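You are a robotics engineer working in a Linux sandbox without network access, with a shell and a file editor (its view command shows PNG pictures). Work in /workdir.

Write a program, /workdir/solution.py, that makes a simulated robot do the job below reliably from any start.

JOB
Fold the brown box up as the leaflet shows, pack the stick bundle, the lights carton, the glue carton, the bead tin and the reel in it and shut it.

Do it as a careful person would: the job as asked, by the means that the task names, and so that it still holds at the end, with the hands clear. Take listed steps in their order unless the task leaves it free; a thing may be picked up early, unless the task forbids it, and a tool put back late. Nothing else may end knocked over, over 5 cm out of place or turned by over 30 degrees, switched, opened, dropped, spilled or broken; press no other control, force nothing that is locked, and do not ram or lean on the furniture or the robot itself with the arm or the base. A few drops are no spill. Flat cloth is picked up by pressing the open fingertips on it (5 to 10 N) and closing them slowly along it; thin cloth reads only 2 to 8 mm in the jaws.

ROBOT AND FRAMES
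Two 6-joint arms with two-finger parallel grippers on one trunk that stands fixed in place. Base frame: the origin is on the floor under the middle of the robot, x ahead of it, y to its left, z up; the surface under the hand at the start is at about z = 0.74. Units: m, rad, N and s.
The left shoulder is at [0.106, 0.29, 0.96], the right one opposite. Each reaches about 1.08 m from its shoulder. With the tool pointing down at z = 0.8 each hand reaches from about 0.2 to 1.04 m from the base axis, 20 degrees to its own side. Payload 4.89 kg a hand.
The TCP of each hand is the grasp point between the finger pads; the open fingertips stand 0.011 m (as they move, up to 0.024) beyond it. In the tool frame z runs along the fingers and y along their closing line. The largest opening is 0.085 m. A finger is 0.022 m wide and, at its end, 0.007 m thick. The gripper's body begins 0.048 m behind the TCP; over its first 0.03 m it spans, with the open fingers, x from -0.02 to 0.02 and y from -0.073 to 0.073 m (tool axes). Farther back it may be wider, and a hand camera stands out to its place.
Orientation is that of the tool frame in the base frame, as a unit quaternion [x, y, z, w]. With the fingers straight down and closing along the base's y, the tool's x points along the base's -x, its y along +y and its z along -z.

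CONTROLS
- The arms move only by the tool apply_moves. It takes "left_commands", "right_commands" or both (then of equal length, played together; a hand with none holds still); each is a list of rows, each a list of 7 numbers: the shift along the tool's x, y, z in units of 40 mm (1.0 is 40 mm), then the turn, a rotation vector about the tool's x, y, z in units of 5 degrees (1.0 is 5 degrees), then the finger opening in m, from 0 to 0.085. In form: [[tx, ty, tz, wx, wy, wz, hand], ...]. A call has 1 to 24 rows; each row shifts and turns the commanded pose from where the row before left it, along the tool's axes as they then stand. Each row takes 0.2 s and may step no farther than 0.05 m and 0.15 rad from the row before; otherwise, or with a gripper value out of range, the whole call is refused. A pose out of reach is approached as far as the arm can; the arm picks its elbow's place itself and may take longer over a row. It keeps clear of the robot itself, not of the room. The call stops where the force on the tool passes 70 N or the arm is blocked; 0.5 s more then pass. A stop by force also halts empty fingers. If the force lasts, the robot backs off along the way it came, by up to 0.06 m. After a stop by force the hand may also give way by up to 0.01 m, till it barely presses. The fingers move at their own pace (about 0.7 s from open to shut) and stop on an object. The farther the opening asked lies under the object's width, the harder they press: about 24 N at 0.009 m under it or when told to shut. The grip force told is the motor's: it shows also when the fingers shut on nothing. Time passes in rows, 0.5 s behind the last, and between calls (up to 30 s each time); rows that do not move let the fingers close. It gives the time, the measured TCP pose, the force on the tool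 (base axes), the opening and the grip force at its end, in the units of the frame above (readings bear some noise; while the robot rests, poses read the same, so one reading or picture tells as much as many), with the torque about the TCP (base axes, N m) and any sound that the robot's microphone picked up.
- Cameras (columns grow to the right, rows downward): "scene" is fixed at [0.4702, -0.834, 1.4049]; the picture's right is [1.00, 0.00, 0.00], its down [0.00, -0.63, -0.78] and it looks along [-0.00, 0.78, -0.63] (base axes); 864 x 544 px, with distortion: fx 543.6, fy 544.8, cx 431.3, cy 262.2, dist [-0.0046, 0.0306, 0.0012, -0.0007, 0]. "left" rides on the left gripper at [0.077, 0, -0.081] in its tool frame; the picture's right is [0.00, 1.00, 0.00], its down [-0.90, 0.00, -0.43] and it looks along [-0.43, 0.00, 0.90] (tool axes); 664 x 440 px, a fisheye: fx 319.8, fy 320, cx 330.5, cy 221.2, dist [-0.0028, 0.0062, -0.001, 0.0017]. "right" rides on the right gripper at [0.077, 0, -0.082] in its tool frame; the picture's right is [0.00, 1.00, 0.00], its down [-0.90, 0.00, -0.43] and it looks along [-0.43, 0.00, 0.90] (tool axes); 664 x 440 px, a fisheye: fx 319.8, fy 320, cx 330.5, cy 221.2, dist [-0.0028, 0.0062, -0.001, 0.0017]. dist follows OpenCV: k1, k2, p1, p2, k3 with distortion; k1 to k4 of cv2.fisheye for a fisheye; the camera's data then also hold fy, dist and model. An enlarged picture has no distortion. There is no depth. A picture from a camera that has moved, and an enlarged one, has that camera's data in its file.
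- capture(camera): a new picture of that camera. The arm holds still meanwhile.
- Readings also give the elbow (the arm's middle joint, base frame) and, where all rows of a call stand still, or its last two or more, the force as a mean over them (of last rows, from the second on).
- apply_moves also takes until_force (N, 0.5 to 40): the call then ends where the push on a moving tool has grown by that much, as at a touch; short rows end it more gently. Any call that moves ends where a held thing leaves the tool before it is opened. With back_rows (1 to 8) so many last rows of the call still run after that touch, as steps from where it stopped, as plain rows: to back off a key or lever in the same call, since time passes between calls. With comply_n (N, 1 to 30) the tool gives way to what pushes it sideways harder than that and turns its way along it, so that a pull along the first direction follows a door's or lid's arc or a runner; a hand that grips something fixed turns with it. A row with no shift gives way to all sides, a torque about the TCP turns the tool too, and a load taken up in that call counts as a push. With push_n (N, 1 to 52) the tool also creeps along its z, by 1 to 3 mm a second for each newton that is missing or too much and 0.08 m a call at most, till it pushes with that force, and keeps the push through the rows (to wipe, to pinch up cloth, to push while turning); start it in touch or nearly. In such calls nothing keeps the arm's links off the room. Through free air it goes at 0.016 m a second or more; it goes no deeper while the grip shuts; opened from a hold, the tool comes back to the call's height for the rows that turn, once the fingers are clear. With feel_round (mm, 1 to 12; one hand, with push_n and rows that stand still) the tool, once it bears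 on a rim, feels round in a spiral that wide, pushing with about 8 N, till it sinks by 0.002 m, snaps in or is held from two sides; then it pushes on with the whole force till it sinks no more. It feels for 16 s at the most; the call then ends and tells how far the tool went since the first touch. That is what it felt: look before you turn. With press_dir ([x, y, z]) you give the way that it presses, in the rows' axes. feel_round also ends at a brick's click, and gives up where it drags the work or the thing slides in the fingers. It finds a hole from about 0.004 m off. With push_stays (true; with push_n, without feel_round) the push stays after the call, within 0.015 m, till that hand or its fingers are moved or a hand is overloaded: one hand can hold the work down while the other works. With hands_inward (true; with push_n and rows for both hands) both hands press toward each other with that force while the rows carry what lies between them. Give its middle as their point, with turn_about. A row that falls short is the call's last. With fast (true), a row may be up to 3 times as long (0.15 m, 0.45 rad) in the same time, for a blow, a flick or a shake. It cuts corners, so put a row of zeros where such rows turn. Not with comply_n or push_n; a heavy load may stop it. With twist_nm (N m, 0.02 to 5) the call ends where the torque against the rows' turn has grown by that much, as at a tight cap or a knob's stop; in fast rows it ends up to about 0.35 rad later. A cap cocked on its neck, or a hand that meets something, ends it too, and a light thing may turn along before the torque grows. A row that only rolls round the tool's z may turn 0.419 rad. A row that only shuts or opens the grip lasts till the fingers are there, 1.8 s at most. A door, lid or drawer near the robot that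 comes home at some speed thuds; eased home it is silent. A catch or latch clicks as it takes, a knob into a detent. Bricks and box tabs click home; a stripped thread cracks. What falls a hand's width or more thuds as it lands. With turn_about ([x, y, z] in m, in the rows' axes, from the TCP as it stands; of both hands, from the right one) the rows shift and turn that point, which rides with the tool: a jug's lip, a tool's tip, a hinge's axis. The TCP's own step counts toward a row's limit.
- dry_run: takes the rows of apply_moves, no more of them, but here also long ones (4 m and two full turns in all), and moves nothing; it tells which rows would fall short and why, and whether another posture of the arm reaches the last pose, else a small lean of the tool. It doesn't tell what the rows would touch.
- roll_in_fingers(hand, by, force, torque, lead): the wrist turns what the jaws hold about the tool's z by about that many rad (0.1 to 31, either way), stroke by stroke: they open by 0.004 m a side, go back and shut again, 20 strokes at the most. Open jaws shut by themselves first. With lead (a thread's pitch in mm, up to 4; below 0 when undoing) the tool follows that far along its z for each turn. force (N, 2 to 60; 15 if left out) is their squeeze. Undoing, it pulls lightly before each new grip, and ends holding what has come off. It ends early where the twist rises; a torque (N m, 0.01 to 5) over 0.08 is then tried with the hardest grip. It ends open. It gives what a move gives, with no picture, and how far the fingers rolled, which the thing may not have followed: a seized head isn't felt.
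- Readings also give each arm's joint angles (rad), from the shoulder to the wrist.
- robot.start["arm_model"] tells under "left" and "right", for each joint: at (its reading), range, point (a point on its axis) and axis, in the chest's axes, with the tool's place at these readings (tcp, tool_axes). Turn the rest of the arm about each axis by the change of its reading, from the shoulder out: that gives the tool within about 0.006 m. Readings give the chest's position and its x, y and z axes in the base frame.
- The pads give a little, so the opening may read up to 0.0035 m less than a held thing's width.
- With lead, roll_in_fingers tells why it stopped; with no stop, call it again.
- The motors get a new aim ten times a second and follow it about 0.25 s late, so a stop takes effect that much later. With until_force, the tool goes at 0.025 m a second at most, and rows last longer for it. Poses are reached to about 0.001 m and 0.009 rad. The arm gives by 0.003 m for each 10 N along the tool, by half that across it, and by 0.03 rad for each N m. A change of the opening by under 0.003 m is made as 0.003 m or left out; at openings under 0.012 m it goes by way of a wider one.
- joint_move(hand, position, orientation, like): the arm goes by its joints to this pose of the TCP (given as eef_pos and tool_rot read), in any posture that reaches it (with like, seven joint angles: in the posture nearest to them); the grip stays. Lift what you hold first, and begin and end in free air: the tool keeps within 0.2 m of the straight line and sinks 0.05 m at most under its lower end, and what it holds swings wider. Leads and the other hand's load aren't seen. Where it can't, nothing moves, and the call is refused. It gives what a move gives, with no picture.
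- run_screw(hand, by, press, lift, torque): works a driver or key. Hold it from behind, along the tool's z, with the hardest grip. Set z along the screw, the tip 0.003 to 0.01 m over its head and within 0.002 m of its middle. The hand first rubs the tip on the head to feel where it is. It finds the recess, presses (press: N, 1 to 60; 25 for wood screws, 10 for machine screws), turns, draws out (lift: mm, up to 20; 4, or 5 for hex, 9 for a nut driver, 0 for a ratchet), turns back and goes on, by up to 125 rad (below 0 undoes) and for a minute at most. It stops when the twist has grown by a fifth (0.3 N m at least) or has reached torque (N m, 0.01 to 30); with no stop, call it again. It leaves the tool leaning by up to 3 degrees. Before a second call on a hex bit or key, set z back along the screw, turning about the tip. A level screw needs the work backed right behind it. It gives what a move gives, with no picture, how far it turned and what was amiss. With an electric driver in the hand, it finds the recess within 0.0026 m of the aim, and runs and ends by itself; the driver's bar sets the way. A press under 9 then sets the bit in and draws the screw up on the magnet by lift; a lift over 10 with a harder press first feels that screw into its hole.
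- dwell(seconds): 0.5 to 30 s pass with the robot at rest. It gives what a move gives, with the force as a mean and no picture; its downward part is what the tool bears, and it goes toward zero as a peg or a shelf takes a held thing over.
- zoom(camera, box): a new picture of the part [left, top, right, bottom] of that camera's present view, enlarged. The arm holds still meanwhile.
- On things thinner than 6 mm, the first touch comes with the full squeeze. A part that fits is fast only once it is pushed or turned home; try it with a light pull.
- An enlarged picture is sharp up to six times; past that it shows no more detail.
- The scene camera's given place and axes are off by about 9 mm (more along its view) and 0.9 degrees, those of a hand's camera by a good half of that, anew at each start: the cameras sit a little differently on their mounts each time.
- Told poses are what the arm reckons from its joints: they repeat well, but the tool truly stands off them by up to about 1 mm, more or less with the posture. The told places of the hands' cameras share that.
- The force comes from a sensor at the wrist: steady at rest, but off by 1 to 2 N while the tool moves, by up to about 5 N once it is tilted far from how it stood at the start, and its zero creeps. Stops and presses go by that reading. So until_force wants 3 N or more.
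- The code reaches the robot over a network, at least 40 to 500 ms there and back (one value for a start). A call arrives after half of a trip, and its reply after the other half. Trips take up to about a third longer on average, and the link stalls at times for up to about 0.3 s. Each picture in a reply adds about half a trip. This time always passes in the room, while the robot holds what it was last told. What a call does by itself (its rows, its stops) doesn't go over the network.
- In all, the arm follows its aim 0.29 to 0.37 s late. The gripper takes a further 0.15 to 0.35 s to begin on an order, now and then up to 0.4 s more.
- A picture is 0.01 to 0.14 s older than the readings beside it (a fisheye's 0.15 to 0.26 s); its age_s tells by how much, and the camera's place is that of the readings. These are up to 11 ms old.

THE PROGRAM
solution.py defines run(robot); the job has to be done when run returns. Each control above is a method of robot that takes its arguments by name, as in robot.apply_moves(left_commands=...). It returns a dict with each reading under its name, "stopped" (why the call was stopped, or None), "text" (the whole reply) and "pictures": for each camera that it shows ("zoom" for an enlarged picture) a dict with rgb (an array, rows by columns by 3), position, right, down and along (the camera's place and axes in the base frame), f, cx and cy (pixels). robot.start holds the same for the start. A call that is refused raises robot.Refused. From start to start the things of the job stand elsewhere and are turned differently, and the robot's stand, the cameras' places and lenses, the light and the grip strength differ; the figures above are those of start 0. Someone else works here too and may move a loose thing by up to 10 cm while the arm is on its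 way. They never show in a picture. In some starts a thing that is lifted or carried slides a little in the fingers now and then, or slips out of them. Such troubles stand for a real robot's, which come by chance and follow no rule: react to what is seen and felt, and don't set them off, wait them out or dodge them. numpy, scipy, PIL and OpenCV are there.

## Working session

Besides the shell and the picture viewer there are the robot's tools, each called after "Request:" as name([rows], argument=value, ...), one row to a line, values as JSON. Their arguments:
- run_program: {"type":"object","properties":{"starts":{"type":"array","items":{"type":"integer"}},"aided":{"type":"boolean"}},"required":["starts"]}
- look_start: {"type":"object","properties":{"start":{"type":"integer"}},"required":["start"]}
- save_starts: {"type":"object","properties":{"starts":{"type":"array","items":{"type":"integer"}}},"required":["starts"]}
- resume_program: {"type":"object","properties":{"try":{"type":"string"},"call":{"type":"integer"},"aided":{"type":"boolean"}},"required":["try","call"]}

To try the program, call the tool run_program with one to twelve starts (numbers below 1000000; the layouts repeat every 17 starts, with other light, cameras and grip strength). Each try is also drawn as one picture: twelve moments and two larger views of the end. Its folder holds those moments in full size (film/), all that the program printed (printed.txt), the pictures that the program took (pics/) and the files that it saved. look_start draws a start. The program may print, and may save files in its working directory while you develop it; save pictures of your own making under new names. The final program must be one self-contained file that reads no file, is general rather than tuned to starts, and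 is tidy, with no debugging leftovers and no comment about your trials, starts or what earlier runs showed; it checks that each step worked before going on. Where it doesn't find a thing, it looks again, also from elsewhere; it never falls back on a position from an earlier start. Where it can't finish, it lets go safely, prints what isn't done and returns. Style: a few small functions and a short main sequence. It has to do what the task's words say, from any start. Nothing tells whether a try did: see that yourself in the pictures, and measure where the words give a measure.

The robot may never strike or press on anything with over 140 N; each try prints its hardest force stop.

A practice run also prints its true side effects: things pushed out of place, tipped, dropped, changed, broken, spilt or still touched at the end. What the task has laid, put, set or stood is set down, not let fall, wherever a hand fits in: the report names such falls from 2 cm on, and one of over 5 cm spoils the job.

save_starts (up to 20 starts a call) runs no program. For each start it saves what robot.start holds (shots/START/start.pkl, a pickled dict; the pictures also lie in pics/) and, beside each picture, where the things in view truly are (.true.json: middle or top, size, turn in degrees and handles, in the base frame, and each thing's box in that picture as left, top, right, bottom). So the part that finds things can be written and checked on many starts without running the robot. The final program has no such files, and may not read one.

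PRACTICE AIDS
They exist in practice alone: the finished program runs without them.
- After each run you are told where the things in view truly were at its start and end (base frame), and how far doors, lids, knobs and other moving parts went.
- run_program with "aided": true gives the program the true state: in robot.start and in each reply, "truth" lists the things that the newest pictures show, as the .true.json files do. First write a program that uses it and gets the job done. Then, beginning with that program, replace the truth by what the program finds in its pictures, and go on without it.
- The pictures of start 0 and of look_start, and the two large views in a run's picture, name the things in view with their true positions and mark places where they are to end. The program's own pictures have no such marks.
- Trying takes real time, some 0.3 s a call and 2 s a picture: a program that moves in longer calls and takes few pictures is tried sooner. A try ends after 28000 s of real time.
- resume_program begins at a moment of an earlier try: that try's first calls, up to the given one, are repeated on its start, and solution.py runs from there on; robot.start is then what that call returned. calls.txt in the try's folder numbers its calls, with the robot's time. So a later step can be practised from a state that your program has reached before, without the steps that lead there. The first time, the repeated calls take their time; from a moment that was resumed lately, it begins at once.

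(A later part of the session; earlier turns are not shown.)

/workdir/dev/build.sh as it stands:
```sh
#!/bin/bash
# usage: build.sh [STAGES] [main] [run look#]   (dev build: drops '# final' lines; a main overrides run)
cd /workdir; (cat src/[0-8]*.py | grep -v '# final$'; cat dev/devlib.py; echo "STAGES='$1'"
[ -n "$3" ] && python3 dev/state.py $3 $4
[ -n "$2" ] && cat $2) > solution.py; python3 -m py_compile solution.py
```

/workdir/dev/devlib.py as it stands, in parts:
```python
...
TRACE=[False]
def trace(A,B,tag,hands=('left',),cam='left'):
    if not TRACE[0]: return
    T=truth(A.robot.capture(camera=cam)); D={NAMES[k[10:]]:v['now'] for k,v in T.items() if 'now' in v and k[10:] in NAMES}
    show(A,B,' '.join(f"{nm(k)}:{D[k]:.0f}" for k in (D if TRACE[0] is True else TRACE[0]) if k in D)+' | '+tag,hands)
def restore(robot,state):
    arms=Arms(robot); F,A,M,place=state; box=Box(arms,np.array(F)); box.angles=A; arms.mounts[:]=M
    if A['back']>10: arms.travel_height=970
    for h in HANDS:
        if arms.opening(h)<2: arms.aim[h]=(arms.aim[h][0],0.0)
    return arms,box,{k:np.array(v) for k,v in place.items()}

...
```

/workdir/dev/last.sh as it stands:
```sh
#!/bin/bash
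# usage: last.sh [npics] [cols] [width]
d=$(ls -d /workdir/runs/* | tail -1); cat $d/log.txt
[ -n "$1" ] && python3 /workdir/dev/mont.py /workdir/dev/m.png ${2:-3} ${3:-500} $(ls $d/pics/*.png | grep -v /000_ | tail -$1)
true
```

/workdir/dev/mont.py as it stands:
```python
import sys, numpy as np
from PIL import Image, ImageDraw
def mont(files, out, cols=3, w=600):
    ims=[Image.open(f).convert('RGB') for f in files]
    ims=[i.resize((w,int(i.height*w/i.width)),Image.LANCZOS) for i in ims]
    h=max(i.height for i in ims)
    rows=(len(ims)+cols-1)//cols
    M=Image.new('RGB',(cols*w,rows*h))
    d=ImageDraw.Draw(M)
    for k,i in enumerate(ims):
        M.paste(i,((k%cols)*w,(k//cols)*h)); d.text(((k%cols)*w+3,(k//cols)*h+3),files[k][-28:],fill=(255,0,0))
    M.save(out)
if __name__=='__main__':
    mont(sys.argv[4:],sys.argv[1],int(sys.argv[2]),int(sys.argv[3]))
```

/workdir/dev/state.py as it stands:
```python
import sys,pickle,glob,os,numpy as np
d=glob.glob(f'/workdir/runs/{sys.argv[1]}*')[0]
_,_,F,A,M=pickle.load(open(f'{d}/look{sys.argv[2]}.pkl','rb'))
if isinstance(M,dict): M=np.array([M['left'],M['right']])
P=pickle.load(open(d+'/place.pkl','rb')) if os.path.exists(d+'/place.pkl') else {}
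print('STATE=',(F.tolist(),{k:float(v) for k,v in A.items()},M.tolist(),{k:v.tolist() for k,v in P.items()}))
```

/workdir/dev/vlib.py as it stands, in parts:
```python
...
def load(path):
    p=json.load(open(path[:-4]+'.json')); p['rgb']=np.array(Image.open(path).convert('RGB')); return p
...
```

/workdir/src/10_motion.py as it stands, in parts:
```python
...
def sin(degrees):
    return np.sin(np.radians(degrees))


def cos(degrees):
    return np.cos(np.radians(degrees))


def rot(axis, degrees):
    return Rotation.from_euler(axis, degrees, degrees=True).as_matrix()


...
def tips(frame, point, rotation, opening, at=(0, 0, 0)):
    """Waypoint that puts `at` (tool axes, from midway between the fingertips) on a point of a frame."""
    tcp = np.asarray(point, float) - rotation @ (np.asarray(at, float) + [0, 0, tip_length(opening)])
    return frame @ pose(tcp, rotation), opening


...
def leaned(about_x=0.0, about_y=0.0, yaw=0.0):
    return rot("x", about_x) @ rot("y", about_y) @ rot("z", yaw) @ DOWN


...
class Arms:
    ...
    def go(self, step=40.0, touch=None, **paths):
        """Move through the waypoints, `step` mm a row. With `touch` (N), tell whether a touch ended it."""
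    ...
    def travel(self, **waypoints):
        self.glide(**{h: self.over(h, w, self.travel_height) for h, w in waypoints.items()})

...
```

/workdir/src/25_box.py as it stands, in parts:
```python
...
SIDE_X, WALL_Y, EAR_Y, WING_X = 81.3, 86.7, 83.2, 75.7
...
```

View /workdir/runs/043_start7/film/11_647s.png

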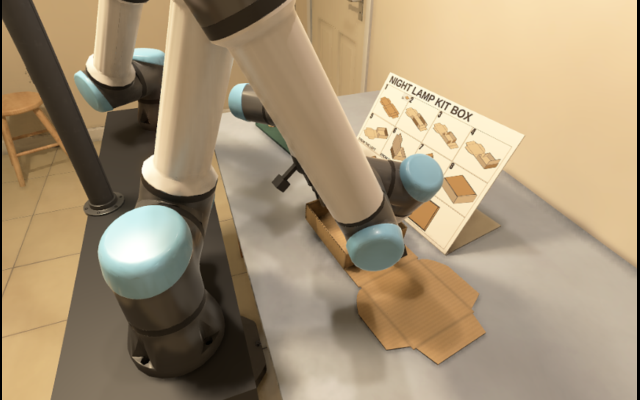

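```bash
cd /workdir && cat > dev/x7.py <<'E'
def run(robot):
    arms,box,place=restore(robot,STATE); TRACE[0]=('front','rim','inner',('ear',-1,1),('ear',1,1),('side',-1),('side',1))
    def at(y, z, opening, lean=0.0):
        return tips(box.frame, (-35, y, z), rot("y", -15) @ leaned(-lean), opening, (0, -opening / 2, 0))
    path = [at(WALL_Y + 98 * cos(a) + 12, 2 + 98 * sin(a), 44, 5) for a in (box.angles["front"] - 15, 65, 80)]
    path += [at(y, z, 44) for y, z in ((94, 104), (75, 102), (60, 91), (51, 75), (49, 58))]
    arms.travel(left=path[0])
    arms.go(step=5, left=path[1:5]); trace(arms,box.frame,'')
    for p in path[5:]:
        arms.go(step=5, left=p); trace(arms,box.frame,'')
    for point in ((51, 49, 40), (54, 41, 35),(59,36,30), (64, 31, 25),(69,28.5,20), (74, 26, 14.5)):
        arms.go(step=2.5, left=at(*point)); trace(arms,box.frame,str(point))
    arms.go(left=[(at(79, 26, 9.5)[0], 5.0)] * 4); trace(arms,box.frame,'pinch')
E
dev/build.sh "" dev/x7.py 043_start7 32; sed -n '/== folding front/,$p' runs/043_start7/printed.txt | head; tail -20 runs/043_start7/printed.txt
```

```text
The job is not done: a move was stopped: stopped in row 5 (right hand): the force on the tool passed its limit at 78 N (the readings are from after the stop); the commanded pose is now the measured one
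```

Request:
resume_program(try="043_start7", call=262, aided=true)

```text
start 7: the program ran to its end; ended at 656 s after 26 calls; force stops 0; side effects: kit box is still touched; kit box front is still touched; kit box inner is still touched; picture: runs/044_start7/film.png
truly, at the start (base frame, m): brown box middle [0.427, -0.198, 0.741], turned 177.0 degrees; stick bundle middle [0.511, 0.184, 0.754], turned -166.0 degrees; brown box inside top [0.427, -0.2, 0.743], turned 177.0 degrees; lights carton middle [0.493, 0.253, 0.754], turned -166.0 degrees; glue carton middle [0.477, 0.317, 0.753], turned -166.0 degrees; bead tin middle [0.501, 0.393, 0.753], turned -166.0 degrees; reel middle [0.419, 0.372, 0.754], turned -166.0 degrees; brown box leaflet middle [0.681, -0.151, 0.873], turned -79.0 degrees; brown box left front ear middle [0.54, -0.091, 0.741], turned to -0.0 degrees (shut 90.0, open 0.0); brown box left side middle [0.534, -0.204, 0.741], turned to -0.0 degrees (shut 90.0, open 0.0); green picking tray middle [0.486, 0.281, 0.745], turned -166.0 degrees; brown box front wall middle [0.433, -0.086, 0.741], turned to -0.0 degrees (shut 90.0, open 0.0); brown box wall top middle [0.435, -0.057, 0.741], turned to -0.0 degrees (shut 90.0, open 0.0); brown box inner wall middle [0.436, -0.029, 0.741], turned to -0.0 degrees (shut 90.0, open 0.0); brown box left back ear middle [0.529, -0.315, 0.741], turned to 0.0 degrees (shut 90.0, open 0.0); brown box back wall middle [0.422, -0.31, 0.741], turned to -0.0 degrees (shut 90.0, open 0.0)
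truly, at the end (base frame, m): brown box middle [0.461, -0.243, 0.741], turned -169.0 degrees; stick bundle middle [0.511, 0.184, 0.754], turned -166.0 degrees; brown box inside top [0.461, -0.245, 0.743], turned -169.0 degrees; lights carton middle [0.493, 0.253, 0.754], turned -166.0 degrees; glue carton middle [0.477, 0.317, 0.753], turned -166.0 degrees; bead tin middle [0.501, 0.393, 0.753], turned -166.0 degrees; reel middle [0.419, 0.372, 0.754], turned -166.0 degrees; brown box right front ear middle [0.393, -0.172, 0.768], turned to 90.0 degrees (shut 90.0, open 0.0); brown box wall top middle [0.445, -0.162, 0.794], turned to 58.2 degrees (shut 90.0, open 0.0); brown box inner wall middle [0.446, -0.165, 0.771], turned to 121.1 degrees (shut 90.0, open 0.0); brown box front wall middle [0.444, -0.159, 0.767], turned to 90.5 degrees (shut 90.0, open 0.0); brown box right back ear middle [0.424, -0.336, 0.768], turned to 88.3 degrees (shut 90.0, open 0.0); brown box left back ear middle [0.53, -0.316, 0.768], turned to 87.1 degrees (shut 90.0, open 0.0); brown box back wall middle [0.482, -0.354, 0.741], turned to 0.0 degrees (shut 90.0, open 0.0); brown box right side middle [0.38, -0.259, 0.767], turned to 87.7 degrees (shut 90.0, open 0.0); brown box left side middle [0.542, -0.228, 0.767], turned to 87.7 degrees (shut 90.0, open 0.0)
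truly, parts that move: brown box left front ear turns from 90 (shut) to 0 (open) degrees: -0 at the start, -13.4 to 146.5 on the way, 86.8 at the end; brown box left side turns from 90 (shut) to 0 (open) degrees: -0 at the start, -0 to 141.1 on the way, 87.7 at the end; brown box front wall turns from 90 (shut) to 0 (open) degrees: -0 at the start, -0 to 92.7 on the way, 90.5 at the end; brown box wall top turns from 90 (shut) to 0 (open) degrees: -0 at the start, -0 to 58.2 on the way, 58.2 at the end; brown box inner wall turns from 90 (shut) to 0 (open) degrees: -0 at the start, -0 to 121.2 on the way, 121.1 at the end; brown box left back ear turns from 90 (shut) to 0 (open) degrees: 0 at the start, -13.4 to 146.4 on the way, 87.1 at the end; brown box back wall turns from 90 (shut) to 0 (open) degrees: -0 at the start, -0 to 0.3 on the way, 0 at the end; brown box lid flap turns from 90 (shut) to 0 (open) degrees: 0 at the start, 0 to 0.3 on the way, 0.2 at the end
```

```bash
cd /workdir && dev/last.sh | cut -c1-200; d=runs/044_start7; ls $d/pics | grep png | tail -12; python3 dev/mont.py dev/m.png 3 600 $(ls $d/pics/*.png | tail -6)
```

```text
  front:92 rim:12 inner:10 e-+:105 s-:81 s+:79 |  | l tip=[-34.9  96.4 102. ] F=[-0.6  0.3 -0.2] w=44.4 
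  front:93 rim:27 inner:14 e-+:106 s-:81 s+:79 |  | l tip=[-34.8  80.3  92.2] F=[-0.6 -0.4  3.2] w=44.4 
  front:93 rim:48 inner:14 e-+:106 s-:81 s+:79 |  | l tip=[-34.3  71.6  76.8] F=[-0.  -1.8  3.8] w=44.7 
  front:92 rim:54 inner:32 e-+:105 s-:83 s+:83 |  | l tip=[-34.5  68.6  60.9] F=[ 0.5 -2.2  7.7] w=44.7 
  front:91 rim:51 inner:46 e-+:104 s-:84 s+:84 | (51, 49, 40) | l tip=[-34.7  67.8  54.3] F=[ 0.  -5.2  8.7] w=41.1 
  front:91 rim:39 inner:70 e-+:101 s-:85 s+:85 | (54, 41, 35) | l tip=[-34.4  69.6  49.9] F=[-2.   3.  17.3] w=35.1 
STOP stopped in row 3 (left hand): the held thing left the tool; the commanded pose is now the measured one
  front:90 rim:55 inner:80 e-+:93 s-:86 s+:86 | (59, 36, 30) | l tip=[-34.6  73.1  37.5] F=[ 1.8 -2.4  5. ] w=28.8 
STOP stopped in row 3 (left hand): the held thing left the tool; the commanded pose is now the measured one
  front:89 rim:56 inner:91 e-+:90 s-:86 s+:86 | (64, 31, 25) | l tip=[-35.   76.   33.1] F=[-1.5 -2.9  4.8] w=25.2 
  front:90 rim:56 inner:108 e-+:90 s-:87 s+:87 | (69, 28.5, 20) | l tip=[-34.7  80.   30.9] F=[-1.5  2.5  7.8] w=15.9 
  front:90 rim:55 inner:112 e-+:90 s-:87 s+:87 | (74, 26, 14.5) | l tip=[-34.9  80.7  28.4] F=[-1.9 -1.   5.8] w=15.3 
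  front:90 rim:58 inner:121 e-+:90 s-:88 s+:88 | pinch | l tip=[-35.   83.4  26.9] F=[ 0.2 -2.8  3. ] w=9.3 
308_left.png
312_left.png
314_left.png
316_left.png
318_left.png
320_left.png
322_left.png
325_left.png
328_left.png
330_left.png
332_left.png
335_left.png
```

View /workdir/dev/m.png

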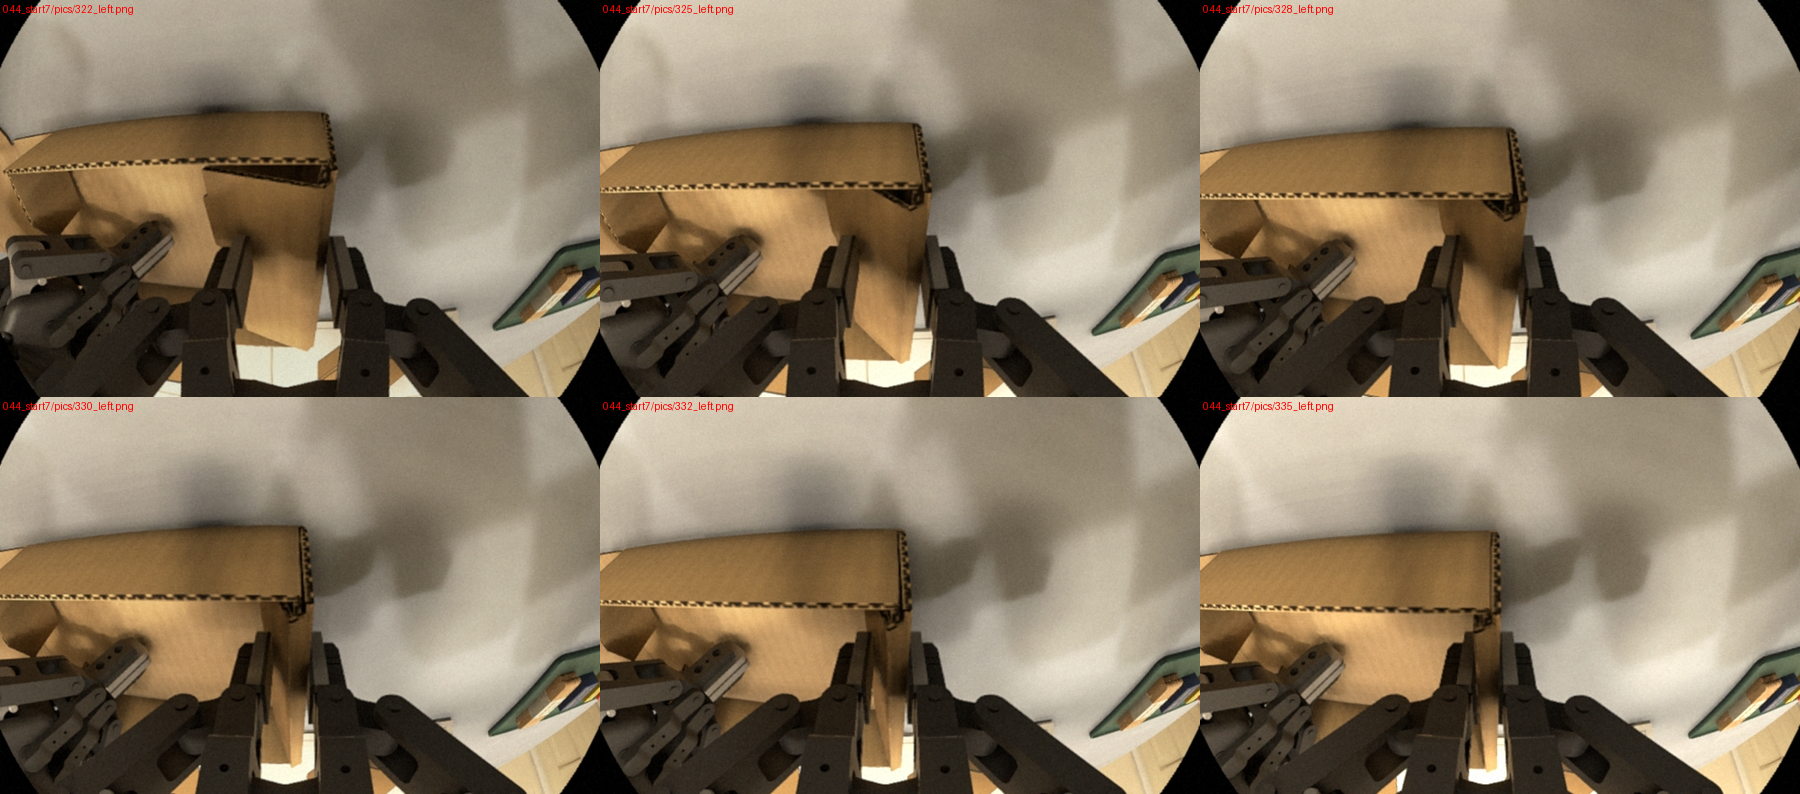

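```bash
cd /workdir && cat > dev/x8.py <<'E'
def run(robot):
    arms,box,place=restore(robot,STATE); TRACE[0]=('front','rim','inner',('ear',-1,1),('ear',1,1),('side',-1),('side',1))
    def at(y, z, opening, lean=0.0):
        return tips(box.frame, (-35, y, z), rot("y", -15) @ leaned(-lean), opening, (0, -opening / 2, 0))
    trace(arms,box.frame,'jam')
    arms.aim['left']=(at(79,26,9.5)[0],5.0)
    for z in (30,33,36,39):
        arms.go(left=[(at(79, z, 9.5)[0], 5.0)] * 4); trace(arms,box.frame,f'pinch {z}')
E
dev/build.sh "" dev/x8.py 043_start7 32
```

```text
(no output)
```

Request:
resume_program(try="043_start7", call=267, aided=true)

```text
start 7: the program ran to its end; ended at 652 s after 9 calls; force stops 0; side effects: kit box is still touched; kit box front is still touched; kit box inner is still touched; picture: runs/045_start7/film.png
truly, at the start (base frame, m): brown box middle [0.427, -0.198, 0.741], turned 177.0 degrees; stick bundle middle [0.511, 0.184, 0.754], turned -166.0 degrees; brown box inside top [0.427, -0.2, 0.743], turned 177.0 degrees; lights carton middle [0.493, 0.253, 0.754], turned -166.0 degrees; glue carton middle [0.477, 0.317, 0.753], turned -166.0 degrees; bead tin middle [0.501, 0.393, 0.753], turned -166.0 degrees; reel middle [0.419, 0.372, 0.754], turned -166.0 degrees; brown box leaflet middle [0.681, -0.151, 0.873], turned -79.0 degrees; brown box left front ear middle [0.54, -0.091, 0.741], turned to -0.0 degrees (shut 90.0, open 0.0); brown box left side middle [0.534, -0.204, 0.741], turned to -0.0 degrees (shut 90.0, open 0.0); green picking tray middle [0.486, 0.281, 0.745], turned -166.0 degrees; brown box front wall middle [0.433, -0.086, 0.741], turned to -0.0 degrees (shut 90.0, open 0.0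); brown box wall top middle [0.435, -0.057, 0.741], turned to -0.0 degrees (shut 90.0, open 0.0); brown box inner wall middle [0.436, -0.029, 0.741], turned to -0.0 degrees (shut 90.0, open 0.0); brown box left back ear middle [0.529, -0.315, 0.741], turned to 0.0 degrees (shut 90.0, open 0.0); brown box back wall middle [0.422, -0.31, 0.741], turned to -0.0 degrees (shut 90.0, open 0.0)
truly, at the end (base frame, m): brown box middle [0.461, -0.243, 0.741], turned -169.0 degrees; stick bundle middle [0.511, 0.184, 0.754], turned -166.0 degrees; brown box inside top [0.461, -0.245, 0.743], turned -169.0 degrees; lights carton middle [0.493, 0.253, 0.754], turned -166.0 degrees; glue carton middle [0.477, 0.317, 0.753], turned -166.0 degrees; bead tin middle [0.501, 0.393, 0.753], turned -166.0 degrees; reel middle [0.419, 0.372, 0.754], turned -166.0 degrees; brown box right front ear middle [0.393, -0.172, 0.768], turned to 90.1 degrees (shut 90.0, open 0.0); brown box wall top middle [0.445, -0.162, 0.794], turned to 69.2 degrees (shut 90.0, open 0.0); brown box inner wall middle [0.445, -0.165, 0.77], turned to 109.4 degrees (shut 90.0, open 0.0); brown box front wall middle [0.444, -0.158, 0.767], turned to 90.0 degrees (shut 90.0, open 0.0); brown box right back ear middle [0.424, -0.336, 0.768], turned to 88.3 degrees (shut 90.0, open 0.0); brown box left back ear middle [0.529, -0.316, 0.768], turned to 87.1 degrees (shut 90.0, open 0.0); brown box back wall middle [0.482, -0.354, 0.742], turned to 0.4 degrees (shut 90.0, open 0.0); brown box right side middle [0.38, -0.259, 0.767], turned to 88.2 degrees (shut 90.0, open 0.0); brown box left side middle [0.541, -0.228, 0.767], turned to 88.2 degrees (shut 90.0, open 0.0)
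truly, parts that move: brown box left front ear turns from 90 (shut) to 0 (open) degrees: -0 at the start, -0 to 86.8 on the way, 86.8 at the end; brown box left side turns from 90 (shut) to 0 (open) degrees: -0 at the start, -0 to 89.8 on the way, 88.2 at the end; brown box front wall turns from 90 (shut) to 0 (open) degrees: -0 at the start, -0 to 91.7 on the way, 90 at the end; brown box wall top turns from 90 (shut) to 0 (open) degrees: -0 at the start, -0 to 93.2 on the way, 69.2 at the end; brown box inner wall turns from 90 (shut) to 0 (open) degrees: -0 at the start, -0 to 109.4 on the way, 109.4 at the end; brown box left back ear turns from 90 (shut) to 0 (open) degrees: 0 at the start, 0 to 87.2 on the way, 87.1 at the end; brown box back wall turns from 90 (shut) to 0 (open) degrees: -0 at the start, -0 to 0.4 on the way, 0.4 at the end; brown box right back ear turns from 90 (shut) to 0 (open) degrees: 88.4 at the start, 88.3 to 88.4 on the way, 88.3 at the end
```

```bash
cd /workdir && dev/last.sh 3 3 600 | cut -c1-200
```

```text
  front:89 rim:92 inner:69 e-+:90 s-:89 s+:89 | jam | l tip=[-34.   80.6  32.9] F=[-0.7 -2.7 15.5] w=16.5 
  front:89 rim:92 inner:70 e-+:90 s-:89 s+:89 | pinch 30 | l tip=[-34.   80.7  33. ] F=[ 1.7 -5.1  5.5] w=16.5 
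  front:89 rim:91 inner:71 e-+:90 s-:89 s+:89 | pinch 33 | l tip=[-33.9  80.9  33. ] F=[ 2.3 -6.9  0.6] w=16.5 
  front:89 rim:90 inner:72 e-+:90 s-:89 s+:89 | pinch 36 | l tip=[-33.9  81.   33. ] F=[ 3.1 -8.8 -5.9] w=15.9 
  front:90 rim:69 inner:109 e-+:90 s-:88 s+:88 | pinch 39 | l tip=[-34.   83.5  35.6] F=[  0.5   0.2 -10.3] w=9.9 
```

```bash
cd /workdir && python3 - <<'E'
import pickle
T=pickle.load(open('runs/043_start3/truths.pkl','rb'))
for k in (44,45,46):
    print(k+1,{n:([round(1000*c) for c in t['centre']],t.get('yaw')) for n,t in T[k].items() if 'box' not in n})
E
ls runs/043_start3/pics/*.png | sed -n 47,52p; python3 dev/mont.py dev/m.png 3 600 $(ls runs/043_start3/pics/*.png | sed -n 47,52p); cat dev/x5.py
```

```text
45 {'stick bundle': ([342, 316, 754], 65.0), 'lights carton': ([407, 285, 754], 65.0), 'glue carton': ([467, 256, 753], 65.0), 'bead tin': ([509, 190, 753], 65.0), 'reel': ([545, 265, 754], 65.0), 'green picking tray': ([432, 273, 745], 65.0)}
46 {'stick bundle': ([359, 291, 754], 68.0), 'lights carton': ([407, 285, 754], 65.0), 'glue carton': ([467, 256, 753], 65.0), 'bead tin': ([509, 190, 753], 65.0), 'reel': ([545, 265, 754], 65.0), 'green picking tray': ([432, 273, 745], 65.0)}
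47 {'stick bundle': ([359, 291, 754], 68.0), 'lights carton': ([407, 285, 754], 65.0), 'glue carton': ([467, 256, 753], 65.0), 'bead tin': ([509, 190, 753], 65.0), 'reel': ([545, 265, 754], 65.0), 'green picking tray': ([432, 273, 745], 65.0)}
runs/043_start3/pics/453_left.png
runs/043_start3/pics/456_left.png
runs/043_start3/pics/459_left.png
runs/043_start3/pics/462_left.png
runs/043_start3/pics/469_left.png
runs/043_start3/pics/472_left.png
def run(robot):
    arms=Arms(robot); place=survey(arms); box=Box(arms,place['box']); pickle.dump(place,open('place.pkl','wb'))
    try:
        box.park(*HANDS); box.look('right'); box.park('right'); box.calibrate(); arms.travel_height=970
        for name in THINGS:
            log('==',name,arms.reading['time_s']); pack(box,place,name)
    except Failed as why: log('END',why)
    T=truth(robot.capture(camera='left')); B=true_frame(T)
    for n in THINGS:
        if n in T: log('final',n,carry(np.linalg.inv(B),np.array(T[n]['centre'])*1000)[:2]-THINGS[n][2][:2],round((T[n]['yaw']-heading(B)+45)%90-45))
```

View /workdir/dev/m.png

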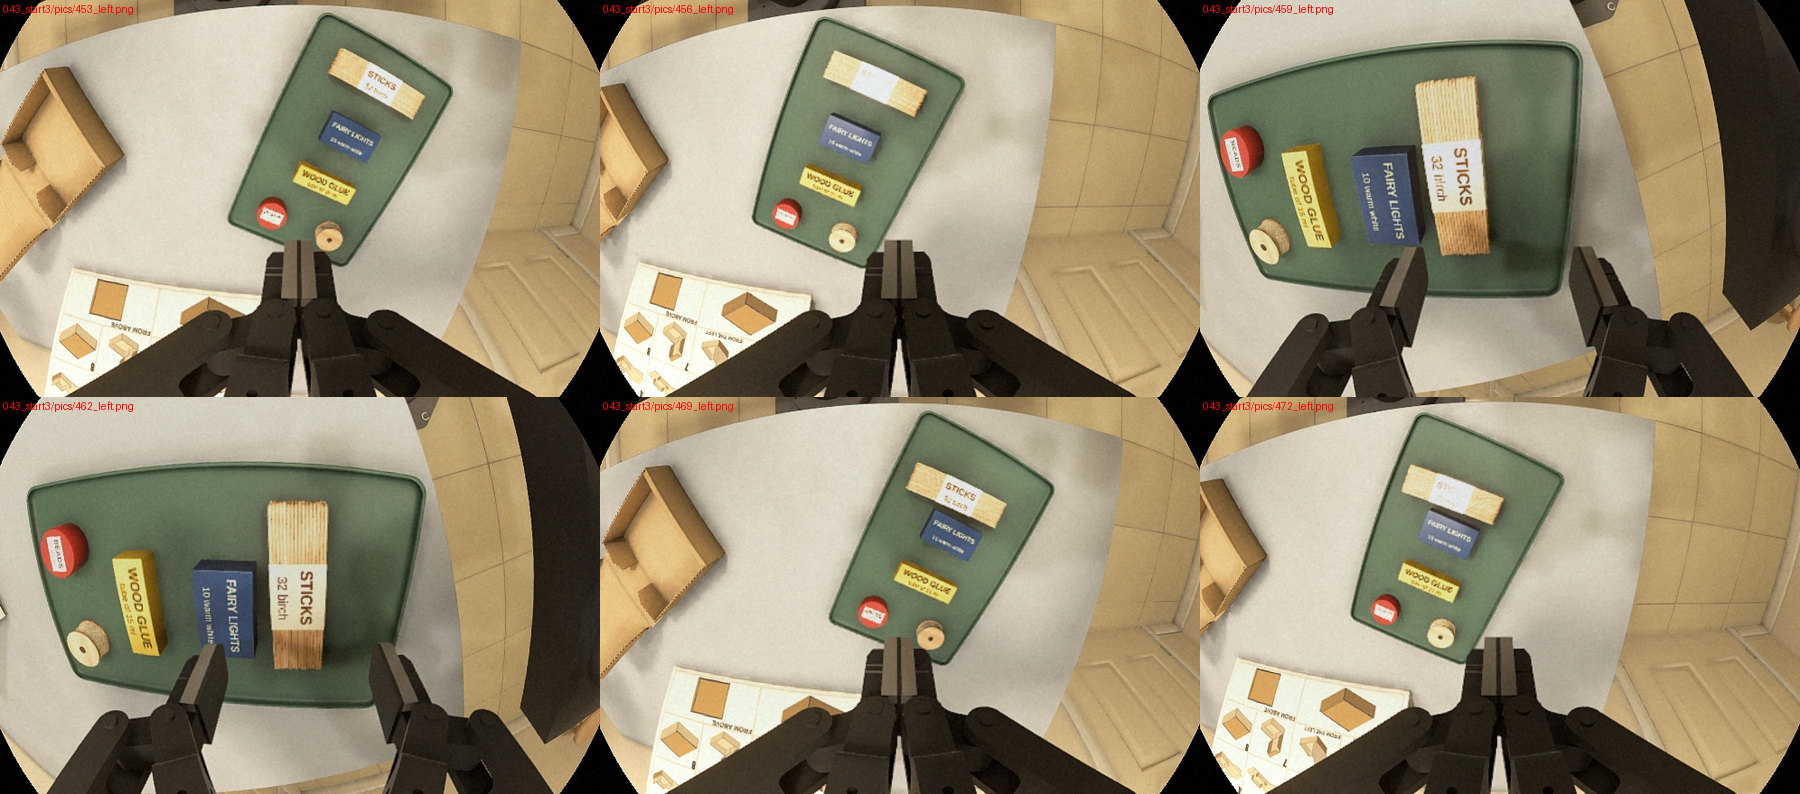

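```bash
cd /workdir && F=""; for s in 042_start10 043_start0 043_start4 043_start5; do n=$(grep -A12 '== reel' runs/$s/log.txt | grep -o 'look#[0-9]*' | head -1 | cut -c6-); m=$(grep -A3 '== shutting' runs/$s/log.txt | grep -o 'look#[0-9]*' | head -1 | cut -c6-); F="$F $(ls runs/$s/pics/*.png | grep -v /000_ | sed -n ${m}p)"; done; echo $F; python3 dev/mont.py dev/m.png 2 760 $F; cat dev/t14.py dev/vlib.py
```

```text
runs/042_start10/pics/530_left.png runs/043_start0/pics/645_left.png runs/043_start4/pics/523_left.png runs/043_start5/pics/567_left.png
exec(open('dev/vlib.py').read())
run=sys.argv[1]; P=[p for p in pics(run) if '/000_' not in p]; ims=[]
for a in sys.argv[2:]:
    k,c=a.split(':'); f=P[int(k)-1]; V=View(load(f),'left',np.zeros((2,6))); L=colour_layer(V,c)
    ims+= [V.rgb, np.dstack([127+127*L]*3)]
save(cv2.resize(grid(ims,4),None,fx=0.55,fy=0.55,interpolation=cv2.INTER_AREA))
import sys,glob,json,pickle,numpy as np,cv2
from PIL import Image
def log(*a): print(*a)
def show(*a,**k): pass
def peek(*a,**k): pass
for f in sorted(glob.glob('/workdir/src/[0-8]*.py')): exec(compile(open(f).read(),f,'exec'))
np.set_printoptions(suppress=True,precision=2,linewidth=200)
def load(path):
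    p=json.load(open(path[:-4]+'.json')); p['rgb']=np.array(Image.open(path).convert('RGB')); return p
def pics(d): return sorted(glob.glob(f'/workdir/runs/{d}/pics/*.png'))
def save(im,name='/workdir/dev/m.png'): Image.fromarray(np.clip(im,0,255).astype(np.uint8)).save(name)
def grid(ims,cols):
    ims=list(ims)+[np.zeros_like(ims[0])]*(-len(ims)%cols)
    return np.vstack([np.hstack(ims[k:k+cols]) for k in range(0,len(ims),cols)])
```

View /workdir/dev/m.png

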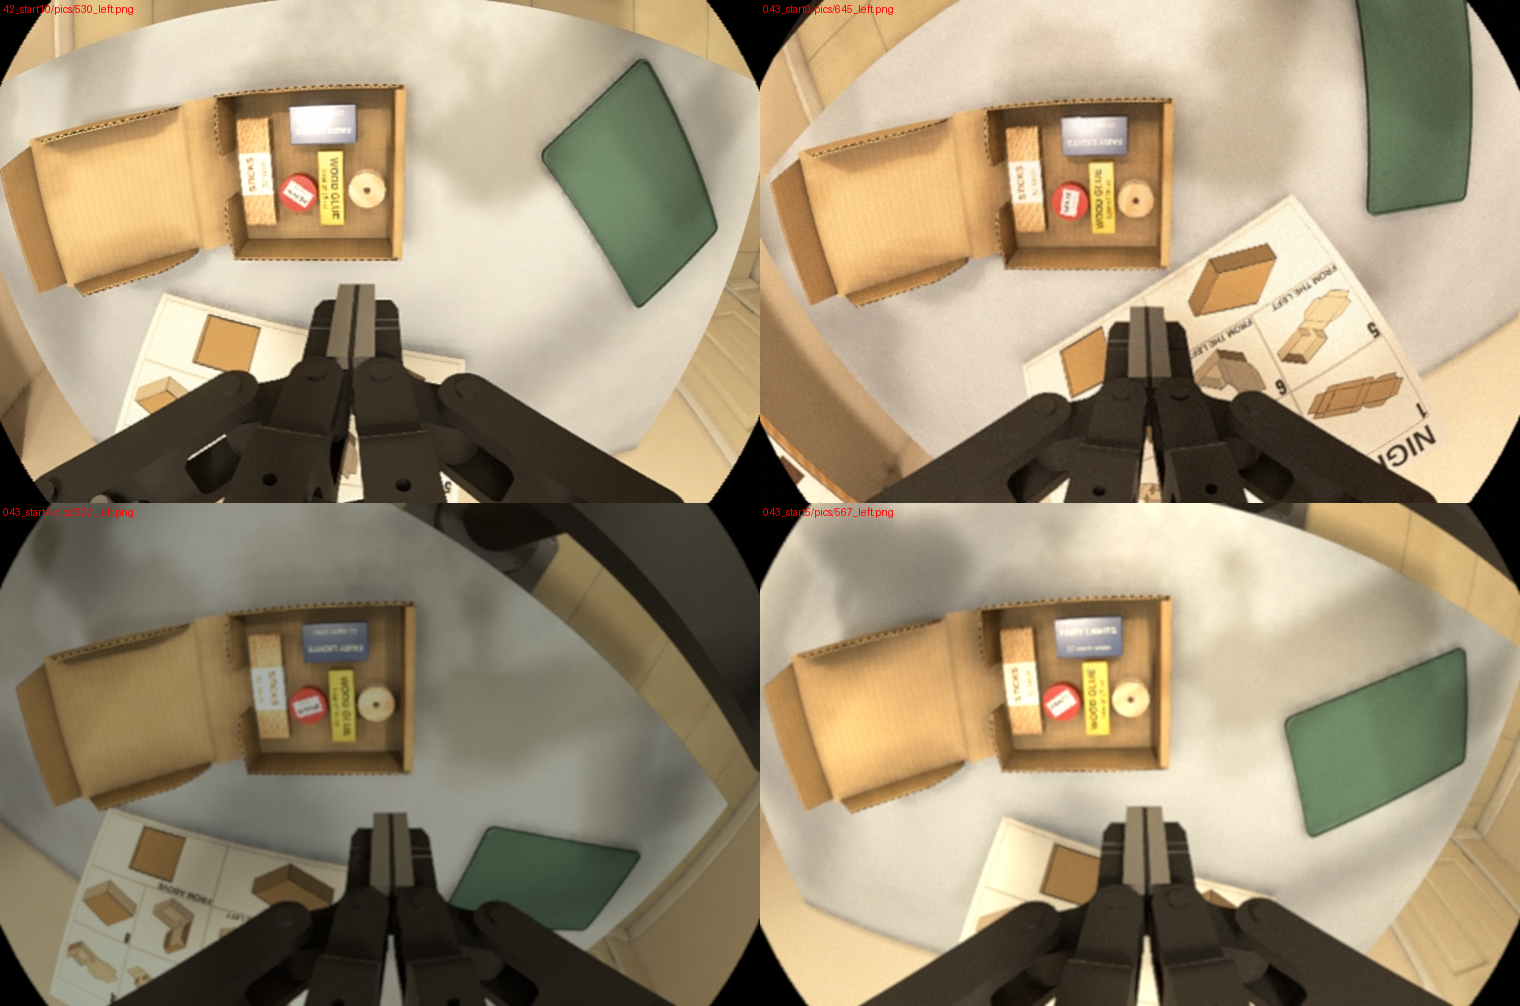

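```bash
cd /workdir && head -8 runs/043_start6/log.txt | cut -c1-250; sed -n 10,36p runs/043_start6/calls.txt | awk '{printf "%s:%s ",$1,$4}'; echo; head -12 runs/043_start11/log.txt | cut -c1-200; sed -n 24,49p runs/043_start11/calls.txt | awk '{printf "%s:%s ",$1,$4}'; cat dev/t9.py
```

```text
{'table': (array([ 600., -274.]), np.float64(-0.5), 0.52), 'leaflet': (array([ 613., -149.]), np.float64(-2.5), 0.79), 'tray': (array([422.,  88.]), np.float64(20.0), 0.65), 'box': (array([ 327., -293.]), np.float64(-6.0), 0.78)}
== measuring the box 11.0 call 10
  look#5r n=197 325,-290,-5.2 err -2.3,-0.7,0.0 
REACH ['left hand out of reach, approached as far as the arm can: row 18 (row 18: the arm would meet the other arm; short by 0.006 m and 0.14 rad)']
FAILED a pose was out of the arm's reach
  look#9r n=196 325,-290,-5.3 err -2.0,-0.9,0.0 
== measuring the box 57.7 call 35
  look#10r n=191 325,-290,-5.2 err -2.4,-0.6,0.0 
10:capture 11:apply_moves 12:apply_moves 13:apply_moves 14:apply_moves 15:dwell 16:capture 17:apply_moves 18:apply_moves 19:apply_moves 20:dwell 21:capture 22:apply_moves 23:dwell 24:capture 25:apply_moves 26:apply_moves 27:dwell 28:capture 29:apply_moves 30:apply_moves 31:apply_moves 32:apply_moves 33:apply_moves 34:dwell 35:capture 36:apply_moves 
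{'table': (array([960.,  20.]), np.float64(44.5), 0.6), 'leaflet': (array([962.,  14.]), np.float64(34.0), 0.75), 'tray': (array([552., 143.]), np.float64(39.0), 0.44), 'box': (array([ 834., -210.]), 
== measuring the box 11.4 call 10
  look#5r n=118 834,-198,29.5 err 3.7,6.9,0.9 
room ('side', 1) -37 -> [ 765. -179.] 30 19
  look#6r n=102 780,-184,29.2 err 4.6,6.7,0.9 
REACH ['left hand out of reach, approached as far as the arm can: row 17 (row 17: joint 3 at its end (1 is at the shoulder); short by 0.005 m and 0.07 rad)']
FAILED a pose was out of the arm's reach
  look#10r n=107 779,-184,29.2 err 4.2,7.2,0.8 
== measuring the box 93.3 call 48
  look#11r n=102 779,-184,29.2 err 4.0,7.1,0.9 
REACH ['left hand out of reach, approached as far as the arm can: row 17 (row 17: joint 3 at its end (1 is at the shoulder); short by 0.004 m and 0.07 rad)']
FAILED a pose was out of the arm's reach
24:apply_moves 25:apply_moves 26:apply_moves 27:apply_moves 28:dwell 29:capture 30:apply_moves 31:apply_moves 32:apply_moves 33:dwell 34:capture 35:apply_moves 36:dwell 37:capture 38:apply_moves 39:apply_moves 40:dwell 41:capture 42:apply_moves 43:apply_moves 44:apply_moves 45:apply_moves 46:apply_moves 47:dwell 48:capture 49:apply_moves exec(open('/workdir/dev/vlib.py').read())
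import time
L=pickle.load(open('dev/layouts2.pkl','rb'))
def after(st):
    if st=='front': return {'front':90,'rim':90,'inner':90}
    return {st:{'side':82,'ear':86,'wing':92,'back':35,'flap':56}.get(st if isinstance(st,str) else st[0],0)}
nm=lambda st: st if isinstance(st,str) else st[0]+''.join('+' if k>0 else '-' for k in st[1:])
for s in map(int,sys.argv[1:]) if sys.argv[1:] else range(17):
    l=L[s]; l['leaflet']=l['leaf']; F=l['box']; A={}; out=f'{s:2d} ({F[0,3]:.0f},{F[1,3]:.0f},{heading(F):.0f})'; t=time.time()
    for st in STEPS:
        m=min(room_to_lie(l,F,A),room_to_work(l,F,st))
        if m<6 or st=='back':
            G=best_place(l,F,A,st); m=min(room_to_lie(l,G,A),room_to_work(l,G,st))
            if not np.allclose(F,G) or m<6: out+=f' {nm(st)}>({G[0,3]:.0f},{G[1,3]:.0f},{heading(G):.0f})m{m:.0f}'
            F=G
        A.update(after(st))
    print(out,f'{time.time()-t:.0f}s',flush=True)
```

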